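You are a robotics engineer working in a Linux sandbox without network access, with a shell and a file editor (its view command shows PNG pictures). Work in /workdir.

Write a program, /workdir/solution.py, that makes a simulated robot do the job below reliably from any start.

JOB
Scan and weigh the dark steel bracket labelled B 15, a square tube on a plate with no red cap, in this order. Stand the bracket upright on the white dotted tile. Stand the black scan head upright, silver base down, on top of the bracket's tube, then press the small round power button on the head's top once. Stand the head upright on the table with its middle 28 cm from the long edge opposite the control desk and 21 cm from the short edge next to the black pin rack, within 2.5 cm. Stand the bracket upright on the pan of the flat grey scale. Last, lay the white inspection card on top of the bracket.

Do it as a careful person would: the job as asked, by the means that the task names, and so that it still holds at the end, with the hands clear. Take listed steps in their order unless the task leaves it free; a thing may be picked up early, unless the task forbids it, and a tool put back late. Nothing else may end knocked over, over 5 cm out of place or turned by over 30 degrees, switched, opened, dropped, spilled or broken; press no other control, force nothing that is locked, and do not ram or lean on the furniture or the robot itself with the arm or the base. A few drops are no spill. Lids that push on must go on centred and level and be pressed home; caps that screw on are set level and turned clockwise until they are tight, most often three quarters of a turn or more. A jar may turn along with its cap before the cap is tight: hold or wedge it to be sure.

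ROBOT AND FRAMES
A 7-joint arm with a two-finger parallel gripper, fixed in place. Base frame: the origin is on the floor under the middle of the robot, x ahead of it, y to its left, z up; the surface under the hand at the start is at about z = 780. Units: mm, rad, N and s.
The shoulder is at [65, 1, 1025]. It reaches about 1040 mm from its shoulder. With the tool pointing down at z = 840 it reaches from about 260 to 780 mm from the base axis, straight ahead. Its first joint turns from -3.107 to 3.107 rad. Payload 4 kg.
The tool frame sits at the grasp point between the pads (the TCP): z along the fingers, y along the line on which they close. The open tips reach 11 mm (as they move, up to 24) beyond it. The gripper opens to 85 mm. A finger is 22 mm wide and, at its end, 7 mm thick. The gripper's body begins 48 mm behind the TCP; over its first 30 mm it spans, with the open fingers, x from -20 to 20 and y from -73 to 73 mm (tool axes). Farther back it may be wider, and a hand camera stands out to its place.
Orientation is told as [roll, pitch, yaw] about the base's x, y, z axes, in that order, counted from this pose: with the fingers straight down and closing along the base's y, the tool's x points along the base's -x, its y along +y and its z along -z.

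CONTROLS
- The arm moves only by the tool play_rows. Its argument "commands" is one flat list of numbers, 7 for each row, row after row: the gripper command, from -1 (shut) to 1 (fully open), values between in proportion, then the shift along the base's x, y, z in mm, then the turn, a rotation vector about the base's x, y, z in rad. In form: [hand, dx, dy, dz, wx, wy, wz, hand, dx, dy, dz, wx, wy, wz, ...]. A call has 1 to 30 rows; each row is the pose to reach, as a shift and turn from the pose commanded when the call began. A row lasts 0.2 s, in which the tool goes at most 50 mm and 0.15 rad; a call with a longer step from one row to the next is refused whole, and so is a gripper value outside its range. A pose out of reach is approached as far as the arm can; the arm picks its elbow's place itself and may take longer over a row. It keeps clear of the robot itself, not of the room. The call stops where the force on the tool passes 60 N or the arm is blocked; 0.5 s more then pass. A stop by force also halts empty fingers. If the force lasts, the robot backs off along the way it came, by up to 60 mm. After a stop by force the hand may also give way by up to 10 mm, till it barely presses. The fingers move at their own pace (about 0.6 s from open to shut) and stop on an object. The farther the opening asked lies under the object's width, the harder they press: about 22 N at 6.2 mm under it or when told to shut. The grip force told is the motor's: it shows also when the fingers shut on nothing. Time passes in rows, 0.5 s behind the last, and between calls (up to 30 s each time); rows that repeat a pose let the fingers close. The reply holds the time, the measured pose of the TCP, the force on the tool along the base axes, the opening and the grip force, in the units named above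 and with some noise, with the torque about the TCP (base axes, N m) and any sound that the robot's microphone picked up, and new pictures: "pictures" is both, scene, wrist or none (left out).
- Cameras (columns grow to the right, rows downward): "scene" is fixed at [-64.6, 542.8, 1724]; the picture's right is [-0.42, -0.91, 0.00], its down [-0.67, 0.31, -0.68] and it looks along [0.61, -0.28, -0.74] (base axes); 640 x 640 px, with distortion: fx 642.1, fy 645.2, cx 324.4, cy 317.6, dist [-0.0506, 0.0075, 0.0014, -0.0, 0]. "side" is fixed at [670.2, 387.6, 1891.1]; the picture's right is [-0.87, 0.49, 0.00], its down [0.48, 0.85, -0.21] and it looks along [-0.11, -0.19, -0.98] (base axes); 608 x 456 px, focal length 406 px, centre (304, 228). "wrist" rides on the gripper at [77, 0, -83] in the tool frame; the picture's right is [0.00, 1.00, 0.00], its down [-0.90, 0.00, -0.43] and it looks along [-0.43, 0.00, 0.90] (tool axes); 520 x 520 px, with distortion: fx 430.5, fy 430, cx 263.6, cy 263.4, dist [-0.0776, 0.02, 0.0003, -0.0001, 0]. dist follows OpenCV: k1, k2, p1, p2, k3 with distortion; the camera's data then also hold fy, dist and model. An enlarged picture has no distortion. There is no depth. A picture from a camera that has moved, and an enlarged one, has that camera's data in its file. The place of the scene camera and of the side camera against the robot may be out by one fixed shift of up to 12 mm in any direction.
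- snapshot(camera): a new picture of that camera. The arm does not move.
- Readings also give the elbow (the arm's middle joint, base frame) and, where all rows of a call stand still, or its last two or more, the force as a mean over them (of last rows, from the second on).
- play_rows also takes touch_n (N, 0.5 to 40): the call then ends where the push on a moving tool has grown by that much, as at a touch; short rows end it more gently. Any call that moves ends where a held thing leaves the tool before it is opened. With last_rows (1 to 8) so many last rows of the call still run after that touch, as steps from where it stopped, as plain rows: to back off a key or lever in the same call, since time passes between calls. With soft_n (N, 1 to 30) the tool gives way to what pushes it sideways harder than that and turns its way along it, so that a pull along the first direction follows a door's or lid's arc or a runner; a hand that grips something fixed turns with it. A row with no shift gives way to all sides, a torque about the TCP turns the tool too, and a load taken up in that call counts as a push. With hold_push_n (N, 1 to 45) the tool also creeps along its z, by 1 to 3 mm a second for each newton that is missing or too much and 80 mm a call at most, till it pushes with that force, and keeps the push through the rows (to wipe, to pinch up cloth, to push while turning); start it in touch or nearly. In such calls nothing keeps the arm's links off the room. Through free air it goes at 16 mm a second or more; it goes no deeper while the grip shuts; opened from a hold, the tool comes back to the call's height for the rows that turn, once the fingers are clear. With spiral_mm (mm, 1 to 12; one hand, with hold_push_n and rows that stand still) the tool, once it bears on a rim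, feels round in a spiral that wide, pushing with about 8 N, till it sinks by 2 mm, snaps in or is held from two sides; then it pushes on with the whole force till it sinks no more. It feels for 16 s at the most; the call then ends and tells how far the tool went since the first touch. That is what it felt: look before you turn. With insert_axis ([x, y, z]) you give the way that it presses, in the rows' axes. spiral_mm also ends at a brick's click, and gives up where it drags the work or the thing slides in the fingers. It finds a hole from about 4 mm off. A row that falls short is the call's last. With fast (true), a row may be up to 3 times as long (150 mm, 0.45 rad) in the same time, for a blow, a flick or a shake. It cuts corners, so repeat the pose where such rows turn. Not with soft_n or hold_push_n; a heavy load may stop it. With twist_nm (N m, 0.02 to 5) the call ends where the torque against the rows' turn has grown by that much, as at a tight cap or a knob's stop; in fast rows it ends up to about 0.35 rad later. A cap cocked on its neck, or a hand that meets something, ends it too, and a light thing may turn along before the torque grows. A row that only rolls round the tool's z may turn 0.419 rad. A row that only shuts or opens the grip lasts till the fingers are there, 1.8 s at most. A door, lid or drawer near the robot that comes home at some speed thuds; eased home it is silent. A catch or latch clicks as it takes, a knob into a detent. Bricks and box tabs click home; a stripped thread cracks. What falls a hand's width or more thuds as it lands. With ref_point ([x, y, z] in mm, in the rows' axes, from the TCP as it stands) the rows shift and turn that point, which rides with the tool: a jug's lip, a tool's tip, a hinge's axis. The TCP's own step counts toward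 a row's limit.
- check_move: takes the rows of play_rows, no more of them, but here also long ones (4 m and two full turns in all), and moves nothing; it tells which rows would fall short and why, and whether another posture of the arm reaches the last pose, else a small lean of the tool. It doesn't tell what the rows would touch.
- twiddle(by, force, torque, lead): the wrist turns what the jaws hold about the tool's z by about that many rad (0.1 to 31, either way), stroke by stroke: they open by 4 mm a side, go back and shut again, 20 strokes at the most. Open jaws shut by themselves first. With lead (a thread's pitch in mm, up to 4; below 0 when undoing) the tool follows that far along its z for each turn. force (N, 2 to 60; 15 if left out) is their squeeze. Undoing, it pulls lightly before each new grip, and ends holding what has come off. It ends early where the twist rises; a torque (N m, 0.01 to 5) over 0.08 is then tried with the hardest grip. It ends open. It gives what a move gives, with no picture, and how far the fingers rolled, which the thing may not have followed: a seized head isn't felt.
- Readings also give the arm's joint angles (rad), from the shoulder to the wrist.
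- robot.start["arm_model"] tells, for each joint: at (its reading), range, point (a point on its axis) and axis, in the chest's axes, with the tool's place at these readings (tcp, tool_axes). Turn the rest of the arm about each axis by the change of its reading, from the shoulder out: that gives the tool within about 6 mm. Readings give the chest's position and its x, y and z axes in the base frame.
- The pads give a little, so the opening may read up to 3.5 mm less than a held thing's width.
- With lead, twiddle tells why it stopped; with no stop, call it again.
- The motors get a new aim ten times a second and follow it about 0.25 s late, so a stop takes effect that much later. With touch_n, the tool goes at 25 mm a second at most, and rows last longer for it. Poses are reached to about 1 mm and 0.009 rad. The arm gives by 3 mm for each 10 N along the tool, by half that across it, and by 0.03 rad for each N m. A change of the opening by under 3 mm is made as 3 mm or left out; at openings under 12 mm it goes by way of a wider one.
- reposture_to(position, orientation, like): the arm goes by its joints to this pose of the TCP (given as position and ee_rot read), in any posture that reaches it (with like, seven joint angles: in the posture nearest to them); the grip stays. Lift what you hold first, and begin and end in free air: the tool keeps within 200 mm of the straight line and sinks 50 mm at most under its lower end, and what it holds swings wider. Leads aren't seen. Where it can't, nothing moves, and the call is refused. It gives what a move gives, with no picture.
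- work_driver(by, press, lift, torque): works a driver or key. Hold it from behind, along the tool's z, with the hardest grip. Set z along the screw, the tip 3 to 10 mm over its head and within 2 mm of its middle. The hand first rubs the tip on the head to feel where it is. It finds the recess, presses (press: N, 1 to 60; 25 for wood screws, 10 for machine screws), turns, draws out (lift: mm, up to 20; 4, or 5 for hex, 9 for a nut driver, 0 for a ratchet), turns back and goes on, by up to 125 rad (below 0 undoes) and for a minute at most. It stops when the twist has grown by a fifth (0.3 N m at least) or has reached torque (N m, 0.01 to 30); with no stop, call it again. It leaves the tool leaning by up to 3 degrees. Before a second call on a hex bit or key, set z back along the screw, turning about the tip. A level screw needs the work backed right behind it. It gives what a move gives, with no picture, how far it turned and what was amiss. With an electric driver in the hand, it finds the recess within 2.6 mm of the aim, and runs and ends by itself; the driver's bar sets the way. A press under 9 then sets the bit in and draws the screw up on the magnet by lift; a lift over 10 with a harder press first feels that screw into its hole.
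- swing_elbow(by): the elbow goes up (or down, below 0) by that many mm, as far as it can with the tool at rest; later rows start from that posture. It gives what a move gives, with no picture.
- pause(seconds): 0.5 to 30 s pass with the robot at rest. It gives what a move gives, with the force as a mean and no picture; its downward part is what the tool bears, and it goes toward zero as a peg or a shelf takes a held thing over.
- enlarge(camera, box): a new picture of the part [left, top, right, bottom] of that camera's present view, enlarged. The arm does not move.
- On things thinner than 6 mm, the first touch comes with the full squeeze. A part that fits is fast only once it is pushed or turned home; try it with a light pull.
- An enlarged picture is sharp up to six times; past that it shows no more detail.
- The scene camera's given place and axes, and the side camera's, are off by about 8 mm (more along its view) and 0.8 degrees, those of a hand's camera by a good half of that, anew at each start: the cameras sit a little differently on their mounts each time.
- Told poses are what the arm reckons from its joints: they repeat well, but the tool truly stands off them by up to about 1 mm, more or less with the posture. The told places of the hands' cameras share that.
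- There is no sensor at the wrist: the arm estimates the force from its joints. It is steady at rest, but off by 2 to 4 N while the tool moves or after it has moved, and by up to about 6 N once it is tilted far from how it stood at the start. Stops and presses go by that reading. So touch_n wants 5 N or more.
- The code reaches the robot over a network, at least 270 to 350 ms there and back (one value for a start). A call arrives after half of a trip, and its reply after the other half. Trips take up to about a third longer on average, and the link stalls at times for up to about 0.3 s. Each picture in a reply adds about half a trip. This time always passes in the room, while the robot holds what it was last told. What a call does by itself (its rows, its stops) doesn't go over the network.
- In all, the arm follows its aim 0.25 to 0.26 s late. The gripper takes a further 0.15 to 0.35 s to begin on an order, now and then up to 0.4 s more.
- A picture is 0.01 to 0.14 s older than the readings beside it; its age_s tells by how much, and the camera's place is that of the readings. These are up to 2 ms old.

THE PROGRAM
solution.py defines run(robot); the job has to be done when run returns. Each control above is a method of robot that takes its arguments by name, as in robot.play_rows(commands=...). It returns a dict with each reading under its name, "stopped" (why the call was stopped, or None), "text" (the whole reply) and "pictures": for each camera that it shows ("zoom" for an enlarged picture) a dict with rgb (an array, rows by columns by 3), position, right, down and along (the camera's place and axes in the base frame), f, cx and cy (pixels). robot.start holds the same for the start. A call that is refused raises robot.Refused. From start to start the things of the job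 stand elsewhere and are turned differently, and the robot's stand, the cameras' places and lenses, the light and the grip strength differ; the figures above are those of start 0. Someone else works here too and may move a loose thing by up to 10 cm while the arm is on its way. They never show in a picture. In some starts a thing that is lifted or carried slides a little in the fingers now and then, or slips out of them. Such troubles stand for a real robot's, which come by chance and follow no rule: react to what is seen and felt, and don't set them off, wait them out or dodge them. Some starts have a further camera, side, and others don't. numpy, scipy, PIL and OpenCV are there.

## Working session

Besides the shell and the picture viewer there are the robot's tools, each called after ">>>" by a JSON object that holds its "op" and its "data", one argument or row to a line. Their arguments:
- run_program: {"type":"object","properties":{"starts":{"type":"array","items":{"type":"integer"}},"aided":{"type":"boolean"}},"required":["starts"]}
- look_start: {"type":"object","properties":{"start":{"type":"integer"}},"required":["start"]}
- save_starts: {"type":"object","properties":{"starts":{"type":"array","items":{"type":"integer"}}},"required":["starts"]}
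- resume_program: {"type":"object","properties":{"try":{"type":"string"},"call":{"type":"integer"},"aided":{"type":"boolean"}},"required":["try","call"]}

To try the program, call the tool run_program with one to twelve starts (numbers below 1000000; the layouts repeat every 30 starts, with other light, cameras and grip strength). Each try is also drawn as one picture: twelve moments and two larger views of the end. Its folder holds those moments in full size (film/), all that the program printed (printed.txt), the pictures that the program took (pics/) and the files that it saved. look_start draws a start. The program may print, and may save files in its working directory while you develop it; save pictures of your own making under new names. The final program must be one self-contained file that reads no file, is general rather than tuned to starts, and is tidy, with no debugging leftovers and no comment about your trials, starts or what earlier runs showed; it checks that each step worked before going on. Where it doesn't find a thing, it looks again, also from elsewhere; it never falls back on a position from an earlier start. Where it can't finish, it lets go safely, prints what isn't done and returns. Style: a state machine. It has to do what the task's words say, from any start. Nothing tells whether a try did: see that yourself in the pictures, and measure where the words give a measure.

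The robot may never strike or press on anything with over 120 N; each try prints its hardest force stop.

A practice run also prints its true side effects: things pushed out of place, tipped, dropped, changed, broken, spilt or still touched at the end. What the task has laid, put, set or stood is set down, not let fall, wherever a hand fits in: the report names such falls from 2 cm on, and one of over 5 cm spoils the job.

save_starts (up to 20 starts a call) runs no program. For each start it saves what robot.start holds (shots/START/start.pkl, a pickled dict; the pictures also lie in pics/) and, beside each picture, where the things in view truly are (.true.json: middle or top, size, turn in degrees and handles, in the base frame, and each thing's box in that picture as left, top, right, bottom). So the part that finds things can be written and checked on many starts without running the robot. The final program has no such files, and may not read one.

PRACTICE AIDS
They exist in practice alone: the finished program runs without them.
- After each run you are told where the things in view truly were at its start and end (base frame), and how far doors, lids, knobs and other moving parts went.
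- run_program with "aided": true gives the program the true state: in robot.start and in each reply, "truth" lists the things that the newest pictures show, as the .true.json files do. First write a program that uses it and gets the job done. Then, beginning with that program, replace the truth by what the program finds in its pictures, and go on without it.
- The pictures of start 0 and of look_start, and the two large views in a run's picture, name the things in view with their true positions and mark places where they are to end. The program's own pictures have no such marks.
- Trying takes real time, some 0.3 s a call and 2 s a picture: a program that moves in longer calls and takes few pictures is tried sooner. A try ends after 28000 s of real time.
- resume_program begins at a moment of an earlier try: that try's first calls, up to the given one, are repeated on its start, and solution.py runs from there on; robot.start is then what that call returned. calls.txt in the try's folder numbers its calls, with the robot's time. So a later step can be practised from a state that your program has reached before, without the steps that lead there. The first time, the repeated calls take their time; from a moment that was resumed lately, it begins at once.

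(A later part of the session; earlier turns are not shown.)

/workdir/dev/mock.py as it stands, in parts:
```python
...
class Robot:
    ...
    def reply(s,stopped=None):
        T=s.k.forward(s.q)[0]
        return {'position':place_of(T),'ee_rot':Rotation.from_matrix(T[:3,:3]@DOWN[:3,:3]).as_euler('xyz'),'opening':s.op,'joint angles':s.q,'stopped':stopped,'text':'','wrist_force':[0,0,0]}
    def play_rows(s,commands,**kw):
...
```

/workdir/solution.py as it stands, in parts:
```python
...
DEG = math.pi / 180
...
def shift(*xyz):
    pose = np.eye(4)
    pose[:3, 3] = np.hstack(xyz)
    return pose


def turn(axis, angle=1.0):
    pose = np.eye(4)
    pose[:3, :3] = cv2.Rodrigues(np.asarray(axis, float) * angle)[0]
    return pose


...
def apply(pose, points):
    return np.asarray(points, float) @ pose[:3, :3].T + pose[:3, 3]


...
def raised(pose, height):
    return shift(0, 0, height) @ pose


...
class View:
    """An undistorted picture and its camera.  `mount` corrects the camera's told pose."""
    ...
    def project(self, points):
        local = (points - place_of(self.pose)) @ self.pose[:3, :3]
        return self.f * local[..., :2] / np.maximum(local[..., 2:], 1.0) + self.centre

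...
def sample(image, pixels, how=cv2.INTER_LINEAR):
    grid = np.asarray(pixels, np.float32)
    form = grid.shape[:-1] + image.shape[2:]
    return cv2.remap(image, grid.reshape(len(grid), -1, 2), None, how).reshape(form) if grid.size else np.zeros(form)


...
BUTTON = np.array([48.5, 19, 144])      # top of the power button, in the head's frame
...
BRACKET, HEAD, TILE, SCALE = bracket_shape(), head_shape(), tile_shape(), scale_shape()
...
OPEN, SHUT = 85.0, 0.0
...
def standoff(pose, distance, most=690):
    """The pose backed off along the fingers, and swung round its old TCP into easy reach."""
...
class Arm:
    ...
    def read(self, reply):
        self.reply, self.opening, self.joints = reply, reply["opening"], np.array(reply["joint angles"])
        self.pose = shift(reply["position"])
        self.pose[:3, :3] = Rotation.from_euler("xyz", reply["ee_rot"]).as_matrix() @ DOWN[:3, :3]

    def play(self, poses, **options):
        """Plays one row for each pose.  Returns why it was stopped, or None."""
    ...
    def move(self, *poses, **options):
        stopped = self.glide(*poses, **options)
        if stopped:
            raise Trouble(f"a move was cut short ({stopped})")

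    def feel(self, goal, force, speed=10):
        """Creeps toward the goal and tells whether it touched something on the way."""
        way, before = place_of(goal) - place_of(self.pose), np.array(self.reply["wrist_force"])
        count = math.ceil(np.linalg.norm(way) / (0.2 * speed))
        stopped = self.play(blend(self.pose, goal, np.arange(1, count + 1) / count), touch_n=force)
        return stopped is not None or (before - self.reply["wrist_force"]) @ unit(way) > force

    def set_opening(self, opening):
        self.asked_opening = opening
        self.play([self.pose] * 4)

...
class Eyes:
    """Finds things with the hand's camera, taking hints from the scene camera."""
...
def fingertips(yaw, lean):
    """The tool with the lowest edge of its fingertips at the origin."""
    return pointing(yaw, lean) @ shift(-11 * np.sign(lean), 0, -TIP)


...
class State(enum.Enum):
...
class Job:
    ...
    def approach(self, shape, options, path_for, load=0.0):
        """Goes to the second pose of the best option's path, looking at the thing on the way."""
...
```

>>> {"op": "run_program", "data": {
  "starts": [7702,1213,1216,99,113,110,7704,7715],
  "aided": true
}}

```text
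start 7702: the program ran to its end; ended at 606 s after 325 calls; force stops 0; side effects: none; picture: runs/042_start7702/film.png
truly, at the start (base frame, mm): welded bracket middle [435.0, -26.0, 815.0], turned -26.0 degrees; calibration tile middle [474.0, 317.0, 788.0], turned -125.0 degrees; black scan head middle [640.0, 188.0, 868.0], turned -90.0 degrees; scan head power button middle [659.0, 140.0, 923.0], slid to -0.0 (shut 0.0, open 2.0); welding table top top [665.0, 390.0, 780.0], turned 180.0 degrees; parts scale pan top [700.0, 409.0, 798.0], turned 180.0 degrees; index card middle [518.0, 528.0, 781.0], turned 44.0 degrees
truly, at the end (base frame, mm): welded bracket middle [481.0, 313.0, 831.0], turned -26.0 degrees; calibration tile middle [474.0, 317.0, 788.0], turned -125.0 degrees; black scan head middle [474.0, 321.0, 954.0], turned -120.0 degrees; scan head power button middle [467.0, 269.0, 1009.0], slid to -0.0 (shut 0.0, open 2.0); welding table top top [665.0, 390.0, 780.0], turned 180.0 degrees; parts scale pan top [700.0, 409.0, 798.0], turned 180.0 degrees; index card middle [518.0, 528.0, 781.0], turned 44.0 degrees; pack catch lever middle [480.0, 330.0, 1050.0], turned to 0.0 degrees (shut 0.0, open 90.0); battery pack middle [493.0, 354.0, 1025.0], turned -120.0 degrees; parts scale middle [700.0, 427.0, 789.0], turned 180.0 degrees; parts scale tare button middle [645.0, 513.0, 799.0], slid to -0.0 (shut 0.0, open 2.0)
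truly, parts that move: scan head power button slides from 0 (shut) to 2 (open) mm: -0 at the start, -0 to 1.5 on the way, -0 at the end; pack catch lever turns from 0 (shut) to 90 (open) degrees: 0 at the start, 0 to 0 on the way, 0 at the end; parts scale tare button slides from 0 (shut) to 2 (open) mm: -0 at the start, -0 to -0 on the way, -0 at the end; emergency stop button slides from 0 (shut) to 8 (open) mm: 0 at the start, 0 to 0 on the way, 0 at the end; reset button slides from 0 (shut) to 4 (open) mm: -0 at the start, -0 to -0 on the way, -0 at the end; near clamp lever turns from 0 (shut) to 90 (open) degrees: 0 at the start, 0 to 0 on the way, 0 at the end; far clamp lever turns from 0 (shut) to 90 (open) degrees: 0 at the start, 0 to 0 on the way, 0 at the end; near clamp arm turns from 0 (shut) to 55 (open) degrees: -0.3 at the start, -0.3 to -0.3 on the way, -0.3 at the end
Could not stand the bracket on the tile: a move was cut short (stopped in row 14: the held thing left the tool; the commanded pose is now the measured one).
RES 15 slow 10 10 10 10 10 10 10 10
RES 15 brisk 1 1 1 1 1 1 1 1
RES 0 slow 10 11 10 10 10 10 10 10
RES 0 brisk 1 1 0 1 1 0 1 0
RES 30 slow 10 10 10 10 10 10 10 10
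RES 30 brisk 1 1 0 1 1 0 1 0
RES slide 0.8 1@0.8 1@1.1 0@1.0 0@0.9 0@0.9 0@0.9
RES slide 1.45 0@1.5 0@1.5 0@1.5 0@1.5 0@1.5 0@1.5
The job is done.

start 1213: the program ran to its end; ended at 657 s after 350 calls; force stops 0; side effects: none; picture: runs/042_start1213/film.png
truly, at the start (base frame, mm): welded bracket middle [347.0, 203.0, 815.0], turned 170.0 degrees; calibration tile middle [510.0, 113.0, 788.0], turned 68.0 degrees; black scan head middle [734.0, -7.0, 868.0], turned -90.0 degrees; scan head power button middle [753.0, -56.0, 923.0], slid to -0.0 (shut 0.0, open 2.0); welding table top top [715.0, 390.0, 780.0], turned -180.0 degrees; parts scale pan top [750.0, 250.0, 798.0], turned -180.0 degrees; index card middle [537.0, 340.0, 781.0], turned 24.0 degrees
truly, at the end (base frame, mm): welded bracket middle [503.0, 114.0, 831.0], turned 171.0 degrees; calibration tile middle [510.0, 113.0, 788.0], turned 68.0 degrees; black scan head middle [512.0, 118.0, 954.0], turned -114.0 degrees; scan head power button middle [510.0, 66.0, 1009.0], slid to -0.0 (shut 0.0, open 2.0); welding table top top [715.0, 390.0, 780.0], turned -180.0 degrees; parts scale pan top [750.0, 250.0, 798.0], turned -180.0 degrees; index card middle [537.0, 340.0, 781.0], turned 24.0 degrees; pack catch lever middle [517.0, 128.0, 1050.0], turned to 0.0 degrees (shut 0.0, open 90.0); battery pack middle [528.0, 153.0, 1026.0], turned -112.0 degrees; parts scale middle [750.0, 268.0, 789.0], turned -180.0 degrees; parts scale tare button middle [695.0, 354.0, 799.0], slid to -0.0 (shut 0.0, open 2.0); large go gauge pin middle [855.0, -30.0, 817.0], turned -180.0 degrees; large no-go gauge pin middle [855.0, -83.0, 817.0], turned -160.0 degrees
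truly, parts that move: scan head power button slides from 0 (shut) to 2 (open) mm: -0 at the start, -0 to 1.5 on the way, -0 at the end; pack catch lever turns from 0 (shut) to 90 (open) degrees: 0 at the start, 0 to 0.1 on the way, 0 at the end; parts scale tare button slides from 0 (shut) to 2 (open) mm: -0 at the start, -0 to -0 on the way, -0 at the end; near clamp arm turns from 0 (shut) to 55 (open) degrees: -0.3 at the start, -0.3 to -0.3 on the way, -0.3 at the end; emergency stop button slides from 0 (shut) to 8 (open) mm: 0 at the start, 0 to 0 on the way, 0 at the end; reset button slides from 0 (shut) to 4 (open) mm: -0 at the start, -0 to -0 on the way, -0 at the end; far clamp lever turns from 0 (shut) to 90 (open) degrees: 0 at the start, 0 to 0 on the way, 0 at the end
Could not stand the scan head on the bracket: a move was cut short (stopped in row 13: the held thing left the tool; the commanded pose is now the measured one).
RES 15 slow 10 00 10 10 10 10 10 10
RES 15 brisk 0 1 1n 1n 0 0n 1n 1
RES 0 slow 11 11 10 10 10 10 10 11
RES 0 brisk 1 0n 0 0n 0n 0n 0 0
RES 30 slow 10 10 10 10 10 10 10 10
RES 30 brisk 1 1n 0n 1 1 0n 1n 0
RES slide 0.8 0@1.2 0@1.2 0@1.1 0@1.1 1@1.5 1@1.2
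RES slide 1.45 0@1.5 0@1.5 0@1.5 0@1.5 0@1.5 0@1.5
The job is done.

start 1216: the program ran to its end; ended at 553 s after 308 calls; force stops 0; side effects: none; picture: runs/042_start1216/film.png
truly, at the start (base frame, mm): welded bracket middle [323.0, 150.0, 815.0], turned -44.0 degrees; calibration tile middle [391.0, 413.0, 788.0], turned 153.0 degrees; black scan head middle [683.0, 108.0, 868.0], turned -90.0 degrees; scan head power button middle [702.0, 60.0, 923.0], slid to -0.0 (shut 0.0, open 2.0); welding table top top [665.0, 440.0, 780.0], turned 180.0 degrees; parts scale pan top [669.0, 362.0, 798.0], turned 180.0 degrees; index card middle [540.0, 579.0, 781.0], turned -65.0 degrees; pack catch lever middle [683.0, 119.0, 964.0], turned to 0.0 degrees (shut 0.0, open 90.0); battery pack middle [683.0, 146.0, 939.0], turned -90.0 degrees
truly, at the end (base frame, mm): welded bracket middle [398.0, 406.0, 831.0], turned -44.0 degrees; calibration tile middle [391.0, 413.0, 788.0], turned 153.0 degrees; black scan head middle [387.0, 415.0, 954.0], turned -60.0 degrees; scan head power button middle [428.0, 383.0, 1009.0], slid to -0.0 (shut 0.0, open 2.0); welding table top top [665.0, 440.0, 780.0], turned 180.0 degrees; parts scale pan top [669.0, 362.0, 798.0], turned 180.0 degrees; index card middle [540.0, 579.0, 781.0], turned -65.0 degrees; pack catch lever middle [381.0, 425.0, 1050.0], turned to 0.0 degrees (shut 0.0, open 90.0); battery pack middle [368.0, 448.0, 1025.0], turned -60.0 degrees; parts scale tare button middle [614.0, 466.0, 799.0], slid to -0.0 (shut 0.0, open 2.0); parts scale middle [669.0, 380.0, 789.0], turned 180.0 degrees
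truly, parts that move: scan head power button slides from 0 (shut) to 2 (open) mm: -0 at the start, -0 to 1.5 on the way, -0 at the end; pack catch lever turns from 0 (shut) to 90 (open) degrees: 0 at the start, 0 to 0 on the way, 0 at the end; parts scale tare button slides from 0 (shut) to 2 (open) mm: -0 at the start, -0 to -0 on the way, -0 at the end; emergency stop button slides from 0 (shut) to 8 (open) mm: 0 at the start, 0 to 0 on the way, 0 at the end; near clamp arm turns from 0 (shut) to 55 (open) degrees: -0.3 at the start, -0.3 to -0.3 on the way, -0.3 at the end; reset button slides from 0 (shut) to 4 (open) mm: -0 at the start, -0 to -0 on the way, -0 at the end; far clamp lever turns from 0 (shut) to 90 (open) degrees: 0 at the start, 0 to 0 on the way, 0 at the end; near clamp lever turns from 0 (shut) to 90 (open) degrees: 0 at the start, 0 to 0 on the way, 0 at the end
RES 15 slow 10 00 10 10 11 10 10 10
RES 15 brisk 0 0n 1 0 1 1n 1 0n
RES 0 slow 00 10 10 10 10 10 10 10
RES 0 brisk 0 0 0 1 0 0 1 0
RES 30 slow 10 10 10 00 10 10 10 10
RES 30 brisk 1 0n 1n 1 1n 1 1 0
RES slide 0.8 0@1.1 0@1.1 0@1.1 0@1.1 0@0.7 1@1.3
RES slide 1.45 0@1.5 0@1.5 0@1.5 0@1.5 0@1.5 0@1.5
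The job is done.

start 99: the program ran to its end; ended at 581 s after 310 calls; force stops 0; side effects: none; picture: runs/042_start99/film.png
truly, at the start (base frame, mm): welded bracket middle [349.0, -174.0, 815.0], turned -166.0 degrees; calibration tile middle [439.0, 423.0, 788.0], turned 105.0 degrees; black scan head middle [662.0, 10.0, 868.0], turned -90.0 degrees; scan head power button middle [681.0, -38.0, 923.0], slid to -0.0 (shut 0.0, open 2.0); welding table top top [665.0, 390.0, 780.0], turned 180.0 degrees; parts scale pan top [700.0, 230.0, 798.0], turned 180.0 degrees; index card middle [543.0, 603.0, 781.0], turned 113.0 degrees; pack catch lever middle [662.0, 21.0, 964.0], turned to 0.0 degrees (shut 0.0, open 90.0); battery pack middle [662.0, 48.0, 939.0], turned -90.0 degrees
truly, at the end (base frame, mm): welded bracket middle [432.0, 422.0, 831.0], turned -166.0 degrees; calibration tile middle [439.0, 423.0, 788.0], turned 105.0 degrees; black scan head middle [437.0, 427.0, 954.0], turned -60.0 degrees; scan head power button middle [477.0, 394.0, 1009.0], slid to -0.0 (shut 0.0, open 2.0); welding table top top [665.0, 390.0, 780.0], turned 180.0 degrees; parts scale pan top [700.0, 230.0, 798.0], turned 180.0 degrees; index card middle [543.0, 603.0, 781.0], turned 113.0 degrees; pack catch lever middle [431.0, 436.0, 1050.0], turned to 0.0 degrees (shut 0.0, open 90.0); battery pack middle [417.0, 459.0, 1025.0], turned -60.0 degrees; parts scale tare button middle [645.0, 334.0, 799.0], slid to -0.0 (shut 0.0, open 2.0); parts scale middle [700.0, 248.0, 789.0], turned 180.0 degrees; marker pen middle [730.0, 568.0, 789.0], turned 180.0 degrees
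truly, parts that move: scan head power button slides from 0 (shut) to 2 (open) mm: -0 at the start, -0 to 1.5 on the way, -0 at the end; pack catch lever turns from 0 (shut) to 90 (open) degrees: 0 at the start, 0 to 0 on the way, 0 at the end; parts scale tare button slides from 0 (shut) to 2 (open) mm: -0 at the start, -0 to -0 on the way, -0 at the end; emergency stop button slides from 0 (shut) to 8 (open) mm: 0 at the start, 0 to 0 on the way, 0 at the end; near clamp arm turns from 0 (shut) to 55 (open) degrees: -0.3 at the start, -0.3 to -0.3 on the way, -0.3 at the end; reset button slides from 0 (shut) to 4 (open) mm: -0 at the start, -0 to -0 on the way, -0 at the end; near clamp lever turns from 0 (shut) to 90 (open) degrees: 0 at the start, 0 to 0 on the way, 0 at the end; far clamp lever turns from 0 (shut) to 90 (open) degrees: 0 at the start, 0 to 0 on the way, 0 at the end
RES 15 slow 10 10 10 10 10 11 10 10
RES 15 brisk 1 1 1n 0n 0n 0 1 1
RES 0 slow 10 10 10 10 10 00 10 10
RES 0 brisk 0 0 0 0n 0 0n 0n 0
RES 30 slow 10 10 10 10 10 10 10 10
RES 30 brisk 1 1n 1n 0 1 1 1 1
RES slide 0.8 0@0.8 1@0.9 0@1.2 0@0.8 0@1.3 0@0.9
RES slide 1.45 0@1.5 0@1.5 0@1.5 0@1.5 0@1.5 0@1.5
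The job is done.

start 113: the program ran to its end; ended at 604 s after 327 calls; force stops 0; side effects: none; picture: runs/042_start113/film.png
truly, at the start (base frame, mm): welded bracket middle [363.0, 22.0, 815.0], turned 114.0 degrees; calibration tile middle [551.0, 358.0, 788.0], turned -32.0 degrees; black scan head middle [753.0, 98.0, 868.0], turned -90.0 degrees; scan head power button middle [772.0, 50.0, 923.0], slid to -0.0 (shut 0.0, open 2.0); welding table top top [715.0, 440.0, 780.0], turned 180.0 degrees; parts scale pan top [750.0, 328.0, 798.0], turned 180.0 degrees; index card middle [654.0, 587.0, 781.0], turned 8.0 degrees; pack catch lever middle [753.0, 109.0, 964.0], turned to 0.0 degrees (shut 0.0, open 90.0); battery pack middle [753.0, 136.0, 939.0], turned -90.0 degrees
truly, at the end (base frame, mm): welded bracket middle [548.0, 366.0, 831.0], turned 113.0 degrees; calibration tile middle [551.0, 358.0, 788.0], turned -32.0 degrees; black scan head middle [555.0, 365.0, 954.0], turned -120.0 degrees; scan head power button middle [547.0, 314.0, 1009.0], slid to -0.0 (shut 0.0, open 2.0); welding table top top [715.0, 440.0, 780.0], turned 180.0 degrees; parts scale pan top [750.0, 328.0, 798.0], turned 180.0 degrees; index card middle [654.0, 587.0, 781.0], turned 8.0 degrees; pack catch lever middle [560.0, 375.0, 1050.0], turned to 0.0 degrees (shut 0.0, open 90.0); battery pack middle [574.0, 398.0, 1025.0], turned -120.0 degrees; parts scale tare button middle [695.0, 432.0, 799.0], slid to -0.0 (shut 0.0, open 2.0); parts scale middle [750.0, 346.0, 789.0], turned 180.0 degrees
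truly, parts that move: scan head power button slides from 0 (shut) to 2 (open) mm: -0 at the start, -0 to 1.5 on the way, -0 at the end; pack catch lever turns from 0 (shut) to 90 (open) degrees: 0 at the start, 0 to 0 on the way, 0 at the end; parts scale tare button slides from 0 (shut) to 2 (open) mm: -0 at the start, -0 to -0 on the way, -0 at the end; emergency stop button slides from 0 (shut) to 8 (open) mm: 0 at the start, 0 to 0 on the way, 0 at the end; near clamp arm turns from 0 (shut) to 55 (open) degrees: -0.3 at the start, -0.3 to -0.3 on the way, -0.3 at the end; reset button slides from 0 (shut) to 4 (open) mm: -0 at the start, -0 to -0 on the way, -0 at the end; far clamp lever turns from 0 (shut) to 90 (open) degrees: 0 at the start, 0 to 0 on the way, 0 at the end; near clamp lever turns from 0 (shut) to 90 (open) degrees: 0 at the start, 0 to 0 on the way, 0 at the end
RES 15 slow 10 00 10 10 10 11 10 10
RES 15 brisk 0 0 1n 1n 1n 1n 0 1n
RES 0 slow 10 10 11 10 10 10 11 10
RES 0 brisk 1 1n 0n 0 0n 0n 0 0n
RES 30 slow 10 10 11 11 10 10 10 10
RES 30 brisk 0 1 0n 0 1 0n 0n 0
RES slide 0.8 1@1.4 0@0.9 0@1.5 0@1.0 0@0.9 0@1.1
RES slide 1.45 0@1.5 0@1.5 0@1.5 0@1.5 0@1.5 0@1.5
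The job is done.

start 110: the program ran to its end; ended at 609 s after 330 calls; force stops 0; side effects: none; picture: runs/042_start110/film.png
truly, at the start (base frame, mm): welded bracket middle [504.0, 135.0, 815.0], turned 19.0 degrees; calibration tile middle [508.0, 439.0, 788.0], turned -115.0 degrees; black scan head middle [773.0, -10.0, 868.0], turned -90.0 degrees; scan head power button middle [792.0, -58.0, 923.0], slid to -0.0 (shut 0.0, open 2.0); welding table top top [715.0, 340.0, 780.0], turned 180.0 degrees; parts scale pan top [698.0, 262.0, 798.0], turned 180.0 degrees; index card middle [566.0, 563.0, 781.0], turned 8.0 degrees
truly, at the end (base frame, mm): welded bracket middle [516.0, 442.0, 831.0], turned 19.0 degrees; calibration tile middle [508.0, 439.0, 788.0], turned -115.0 degrees; black scan head middle [507.0, 443.0, 954.0], turned -121.0 degrees; scan head power button middle [499.0, 392.0, 1009.0], slid to -0.0 (shut 0.0, open 2.0); welding table top top [715.0, 340.0, 780.0], turned 180.0 degrees; parts scale pan top [698.0, 262.0, 798.0], turned 180.0 degrees; index card middle [566.0, 563.0, 781.0], turned 8.0 degrees; pack catch lever middle [513.0, 452.0, 1050.0], turned to 0.0 degrees (shut 0.0, open 90.0); battery pack middle [527.0, 476.0, 1025.0], turned -121.0 degrees; parts scale tare button middle [643.0, 366.0, 799.0], slid to -0.0 (shut 0.0, open 2.0); parts scale middle [698.0, 280.0, 789.0], turned 180.0 degrees; marker pen middle [728.0, 600.0, 789.0], turned 180.0 degrees
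truly, parts that move: scan head power button slides from 0 (shut) to 2 (open) mm: -0 at the start, -0 to 1.5 on the way, -0 at the end; parts scale tare button slides from 0 (shut) to 2 (open) mm: -0 at the start, -0 to -0 on the way, -0 at the end; pack catch lever turns from 0 (shut) to 90 (open) degrees: 0 at the start, 0 to 0 on the way, 0 at the end; emergency stop button slides from 0 (shut) to 8 (open) mm: 0 at the start, 0 to 0 on the way, 0 at the end; reset button slides from 0 (shut) to 4 (open) mm: -0 at the start, -0 to -0 on the way, -0 at the end; hatch down button slides from 0 (shut) to 4 (open) mm: -0 at the start, -0 to -0 on the way, -0 at the end; near clamp arm turns from 0 (shut) to 55 (open) degrees: -0.3 at the start, -0.3 to -0.3 on the way, -0.3 at the end; far clamp lever turns from 0 (shut) to 90 (open) degrees: 0 at the start, 0 to 0 on the way, 0 at the end
RES 15 slow 10 10 10 10 10 10 00 10
RES 15 brisk 0 1 0n 1n 0 0 0 0
RES 0 slow 10 11 10 11 11 10 10 11
RES 0 brisk 0 1 0 0 0 0n 0 0n
RES 30 slow 10 10 10 10 10 10 10 10
RES 30 brisk 1 0 0 1 0 1 0n 0n
RES slide 0.8 0@1.1 0@1.1 0@1.5 0@1.1 0@1.5 0@1.2
RES slide 1.45 0@1.5 0@1.5 0@1.5 0@1.5 0@1.5 0@1.5
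The job is done.

start 7704: the program ran to its end; ended at 544 s after 310 calls; force stops 0; side effects: none; picture: runs/042_start7704/film.png
truly, at the start (base frame, mm): welded bracket middle [430.0, -73.0, 815.0], turned 2.0 degrees; calibration tile middle [390.0, 173.0, 788.0], turned 123.0 degrees; black scan head middle [643.0, 62.0, 868.0], turned -90.0 degrees; scan head power button middle [662.0, 14.0, 923.0], slid to -0.0 (shut 0.0, open 2.0); welding table top top [615.0, 390.0, 780.0], turned 180.0 degrees; parts scale pan top [697.0, 312.0, 798.0], turned 180.0 degrees; index card middle [555.0, 276.0, 781.0], turned 87.0 degrees; pack catch lever middle [643.0, 73.0, 964.0], turned to 0.0 degrees (shut 0.0, open 90.0); battery pack middle [643.0, 100.0, 939.0], turned -90.0 degrees
truly, at the end (base frame, mm): welded bracket middle [399.0, 174.0, 831.0], turned 2.0 degrees; calibration tile middle [390.0, 173.0, 788.0], turned 123.0 degrees; black scan head middle [389.0, 180.0, 954.0], turned -90.0 degrees; scan head power button middle [408.0, 131.0, 1009.0], slid to -0.0 (shut 0.0, open 2.0); welding table top top [615.0, 390.0, 780.0], turned 180.0 degrees; parts scale pan top [697.0, 312.0, 798.0], turned 180.0 degrees; index card middle [555.0, 276.0, 781.0], turned 87.0 degrees; pack catch lever middle [389.0, 191.0, 1050.0], turned to 0.0 degrees (shut 0.0, open 90.0); battery pack middle [389.0, 218.0, 1025.0], turned -90.0 degrees; parts scale middle [697.0, 330.0, 789.0], turned 180.0 degrees
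truly, parts that move: scan head power button slides from 0 (shut) to 2 (open) mm: -0 at the start, -0 to 1.5 on the way, -0 at the end; pack catch lever turns from 0 (shut) to 90 (open) degrees: 0 at the start, 0 to 0 on the way, 0 at the end; parts scale tare button slides from 0 (shut) to 2 (open) mm: -0 at the start, -0 to -0 on the way, -0 at the end; near clamp arm turns from 0 (shut) to 55 (open) degrees: -0.3 at the start, -0.3 to -0.3 on the way, -0.3 at the end; emergency stop button slides from 0 (shut) to 8 (open) mm: 0 at the start, 0 to 0 on the way, 0 at the end; reset button slides from 0 (shut) to 4 (open) mm: -0 at the start, -0 to -0 on the way, -0 at the end; far clamp lever turns from 0 (shut) to 90 (open) degrees: 0 at the start, 0 to 0 on the way, 0 at the end; near clamp lever turns from 0 (shut) to 90 (open) degrees: 0 at the start, 0 to 0 on the way, 0 at the end
RES 15 slow 10 10 10 10 10 10 10 10
RES 15 brisk 1 1n 1 1n 1 1 1 1
RES 0 slow 10 10 10 00 10 10 10 10
RES 0 brisk 0 0n 0 1n 1 0 1n 0
RES 30 slow 10 10 10 10 10 10 10 10
RES 30 brisk 1 1 1n 0n 1n 0n 1 0n
RES slide 0.8 0@1.2 0@1.2 0@0.9 0@1.5 0@1.1 0@1.1
RES slide 1.45 0@1.5 0@1.5 0@1.5 0@1.5 0@1.5 0@1.5
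The job is done.

start 7715: the program ran to its end; ended at 545 s after 309 calls; force stops 0; side effects: none; picture: runs/042_start7715/film.png
truly, at the start (base frame, mm): welded bracket middle [508.0, -88.0, 815.0], turned 111.0 degrees; calibration tile middle [266.0, 182.0, 788.0], turned -100.0 degrees; black scan head middle [583.0, 101.0, 868.0], turned -90.0 degrees; scan head power button middle [602.0, 53.0, 923.0], slid to -0.0 (shut 0.0, open 2.0); welding table top top [665.0, 390.0, 780.0], turned 180.0 degrees; parts scale pan top [648.0, 312.0, 798.0], turned 180.0 degrees; index card middle [478.0, 289.0, 781.0], turned -13.0 degrees; pack catch lever middle [583.0, 112.0, 964.0], turned to 0.0 degrees (shut 0.0, open 90.0); battery pack middle [583.0, 139.0, 939.0], turned -90.0 degrees
truly, at the end (base frame, mm): welded bracket middle [264.0, 191.0, 831.0], turned 110.0 degrees; calibration tile middle [266.0, 182.0, 788.0], turned -100.0 degrees; black scan head middle [263.0, 184.0, 954.0], turned -60.0 degrees; scan head power button middle [304.0, 152.0, 1009.0], slid to -0.0 (shut 0.0, open 2.0); welding table top top [665.0, 390.0, 780.0], turned 180.0 degrees; parts scale pan top [648.0, 312.0, 798.0], turned 180.0 degrees; index card middle [478.0, 289.0, 781.0], turned -13.0 degrees; pack catch lever middle [258.0, 193.0, 1050.0], turned to 0.0 degrees (shut 0.0, open 90.0); battery pack middle [244.0, 217.0, 1025.0], turned -60.0 degrees
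truly, parts that move: scan head power button slides from 0 (shut) to 2 (open) mm: -0 at the start, -0 to 1.5 on the way, -0 at the end; pack catch lever turns from 0 (shut) to 90 (open) degrees: 0 at the start, 0 to 0 on the way, 0 at the end; parts scale tare button slides from 0 (shut) to 2 (open) mm: -0 at the start, -0 to -0 on the way, -0 at the end; emergency stop button slides from 0 (shut) to 8 (open) mm: 0 at the start, 0 to 0 on the way, 0 at the end; reset button slides from 0 (shut) to 4 (open) mm: -0 at the start, -0 to -0 on the way, -0 at the end; far clamp lever turns from 0 (shut) to 90 (open) degrees: 0 at the start, 0 to 0 on the way, 0 at the end; near clamp lever turns from 0 (shut) to 90 (open) degrees: 0 at the start, 0 to 0 on the way, 0 at the end
RES 15 slow 10 11 10 10 10 10 10 10
RES 15 brisk 1 1 1 1 1n 0n 1 1n
RES 0 slow 10 11 10 10 10 10 10 10
RES 0 brisk 0 1n 0 1n 0 0 1 0
RES 30 slow 10 10 00 10 10 10 10 10
RES 30 brisk 0 1n 1 1n 1n 1n 1n 1n
RES slide 0.8 1@0.8 0@0.8 0@0.8 0@0.8 0@0.8 0@0.8
RES slide 1.45 0@1.5 0@1.5 0@1.5 0@1.5 0@1.5 0@1.5
The job is done.
```

```bash
cd /workdir; cat > dev/press2.py <<'E'


# ---- practice only: many presses, in several ways
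class Trial(Job):
    def lit(self):
        view = View(self.arm.reply['pictures']['wrist'], self.eyes.mount)
        patch = np.stack(np.meshgrid(np.arange(-22, 23), np.arange(-8, 9), 0), -1).reshape(-1, 3)
        light = sample(view.grey, view.project(apply(self.where[HEAD], np.array([40, -13, 142]) + patch)))
        return np.percentile(light, 94) - np.percentile(light, 20) > 70

    def flip(self):
        now = self.lit()
        changed, self.state = now != self.state, now
        return int(changed)

    def rows(self, heights):
        rows = [[2 * self.arm.asked_opening / OPEN - 1, 0, 0, h, 0, 0, 0] for h in heights]
        self.arm.read(self.arm.robot.play_rows(commands=np.ravel(rows).tolist(), pictures='wrist'))
        return self.flip()

    def press_button(self):
        def path_for(option):
            press = self.where[HEAD] @ shift(BUTTON) @ fingertips(*option)
            return [standoff(press, Eyes.FAR - 40), standoff(press, Eyes.NEAR), raised(press, 35), press]

        options = [(abs(yaw) / 60, (yaw * DEG, 35 * DEG)) for yaw in (0, -25, 25)]
        yaw, _ = self.approach(HEAD, lambda: options, path_for)
        self.arm.set_opening(SHUT)
        self.state, arm, rng = False, self.arm, np.random.default_rng(0)
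        out = open('res.txt', 'w')
        for name, lean, roll, opening, speed, lift in VARIANTS:
            aside = (opening / 2 + 3.5 if opening > 10 else 0) + (0 if not roll else 3.5 if opening > 10 else 7)
            press = self.where[HEAD] @ shift(BUTTON) @ turn(Z, yaw) @ turn(X, roll * DEG) @ shift(0, aside, 0) @ fingertips(0, lean * DEG)
            arm.move(raised(press, 14), speed=80)
            if opening != arm.asked_opening:
                arm.set_opening(opening)
            arm.feel(raised(press, -12), 8, speed=6)
            bottom = arm.pose[2, 3] - press[2, 3]
            words = []
            for _ in range(COUNT):
                above = 5 if speed < 20 else 10
                if not words:
                    arm.play([raised(press, bottom + 14)] * 2)
                arm.play([shift(*rng.normal(0, 0.7, 2), bottom + above + rng.normal(0, 0.3)) @ press] * 2, pictures='wrist' if not words else 'none')
                if not words:
                    self.flip()
                way = above + 4
                count = min(math.ceil(way / (0.2 * speed)), 29)
                a = self.rows([-way * k / count for k in range(1, count + 1)] + [-way] * (1 + (speed > 20)))
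                force = arm.reply['wrist_force'][2]
                b = self.rows(lift)
                words.append(f'{a}{b}')
            print(name, f'{bottom:.1f} {force:.0f}', *words, file=out, flush=True)
        arm.move(raised(press, 35))
        return State.DONE


def run(robot):
    Trial(robot).run()


FAST, COUNT = [30, 30], 9
VARIANTS = [('l15', 15, 0, 0, 4, FAST), ('l30', 30, 0, 0, 4, FAST), ('l30crawl', 30, 0, 0, 1.6, [1, 2, 3, 4, 5, 6, 7, 12]),
            ('l30v12', 30, 0, 0, 12, FAST), ('l30v70', 30, 0, 0, 70, FAST), ('l45', 45, 0, 0, 4, FAST),
            ('corner', 28, 15, 0, 4, FAST), ('gap', 30, 0, 4, 4, FAST), ('single', 30, 0, 40, 4, FAST),
            ('singlecorner', 28, 15, 40, 4, FAST)]
E
sed -i "s/pictures='wrist' if not words else 'none')/**({} if words else {'pictures': 'wrist'}))/" dev/press2.py
cat src/*.py dev/press2.py > solution.py; python3 -m py_compile solution.py
cat > dev/pres.py <<'E'
import sys,glob,collections
R=collections.defaultdict(list); B=collections.defaultdict(list)
for run in sys.argv[1:]:
    for f in sorted(glob.glob(f'/workdir/runs/{int(run):03d}_*/res.txt')):
        for l in open(f):
            w=l.split(); R[w[0]].append(w[3:]); B[w[0]].append(w[1]+'/'+w[2])
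for k,v in R.items():
    a=[x for r in v for x in r]
    print(f'{k:14s} n {len(a)} down-bad {sum(x[0]=="0" for x in a)} up-bad {sum(x[1:2]=="1" for x in a)} per start',*[sum(x[0]=="0" or x[1:2]=="1" for x in r) for r in v],'|',*B[k][:4])
E
```

```text
(no output)
```

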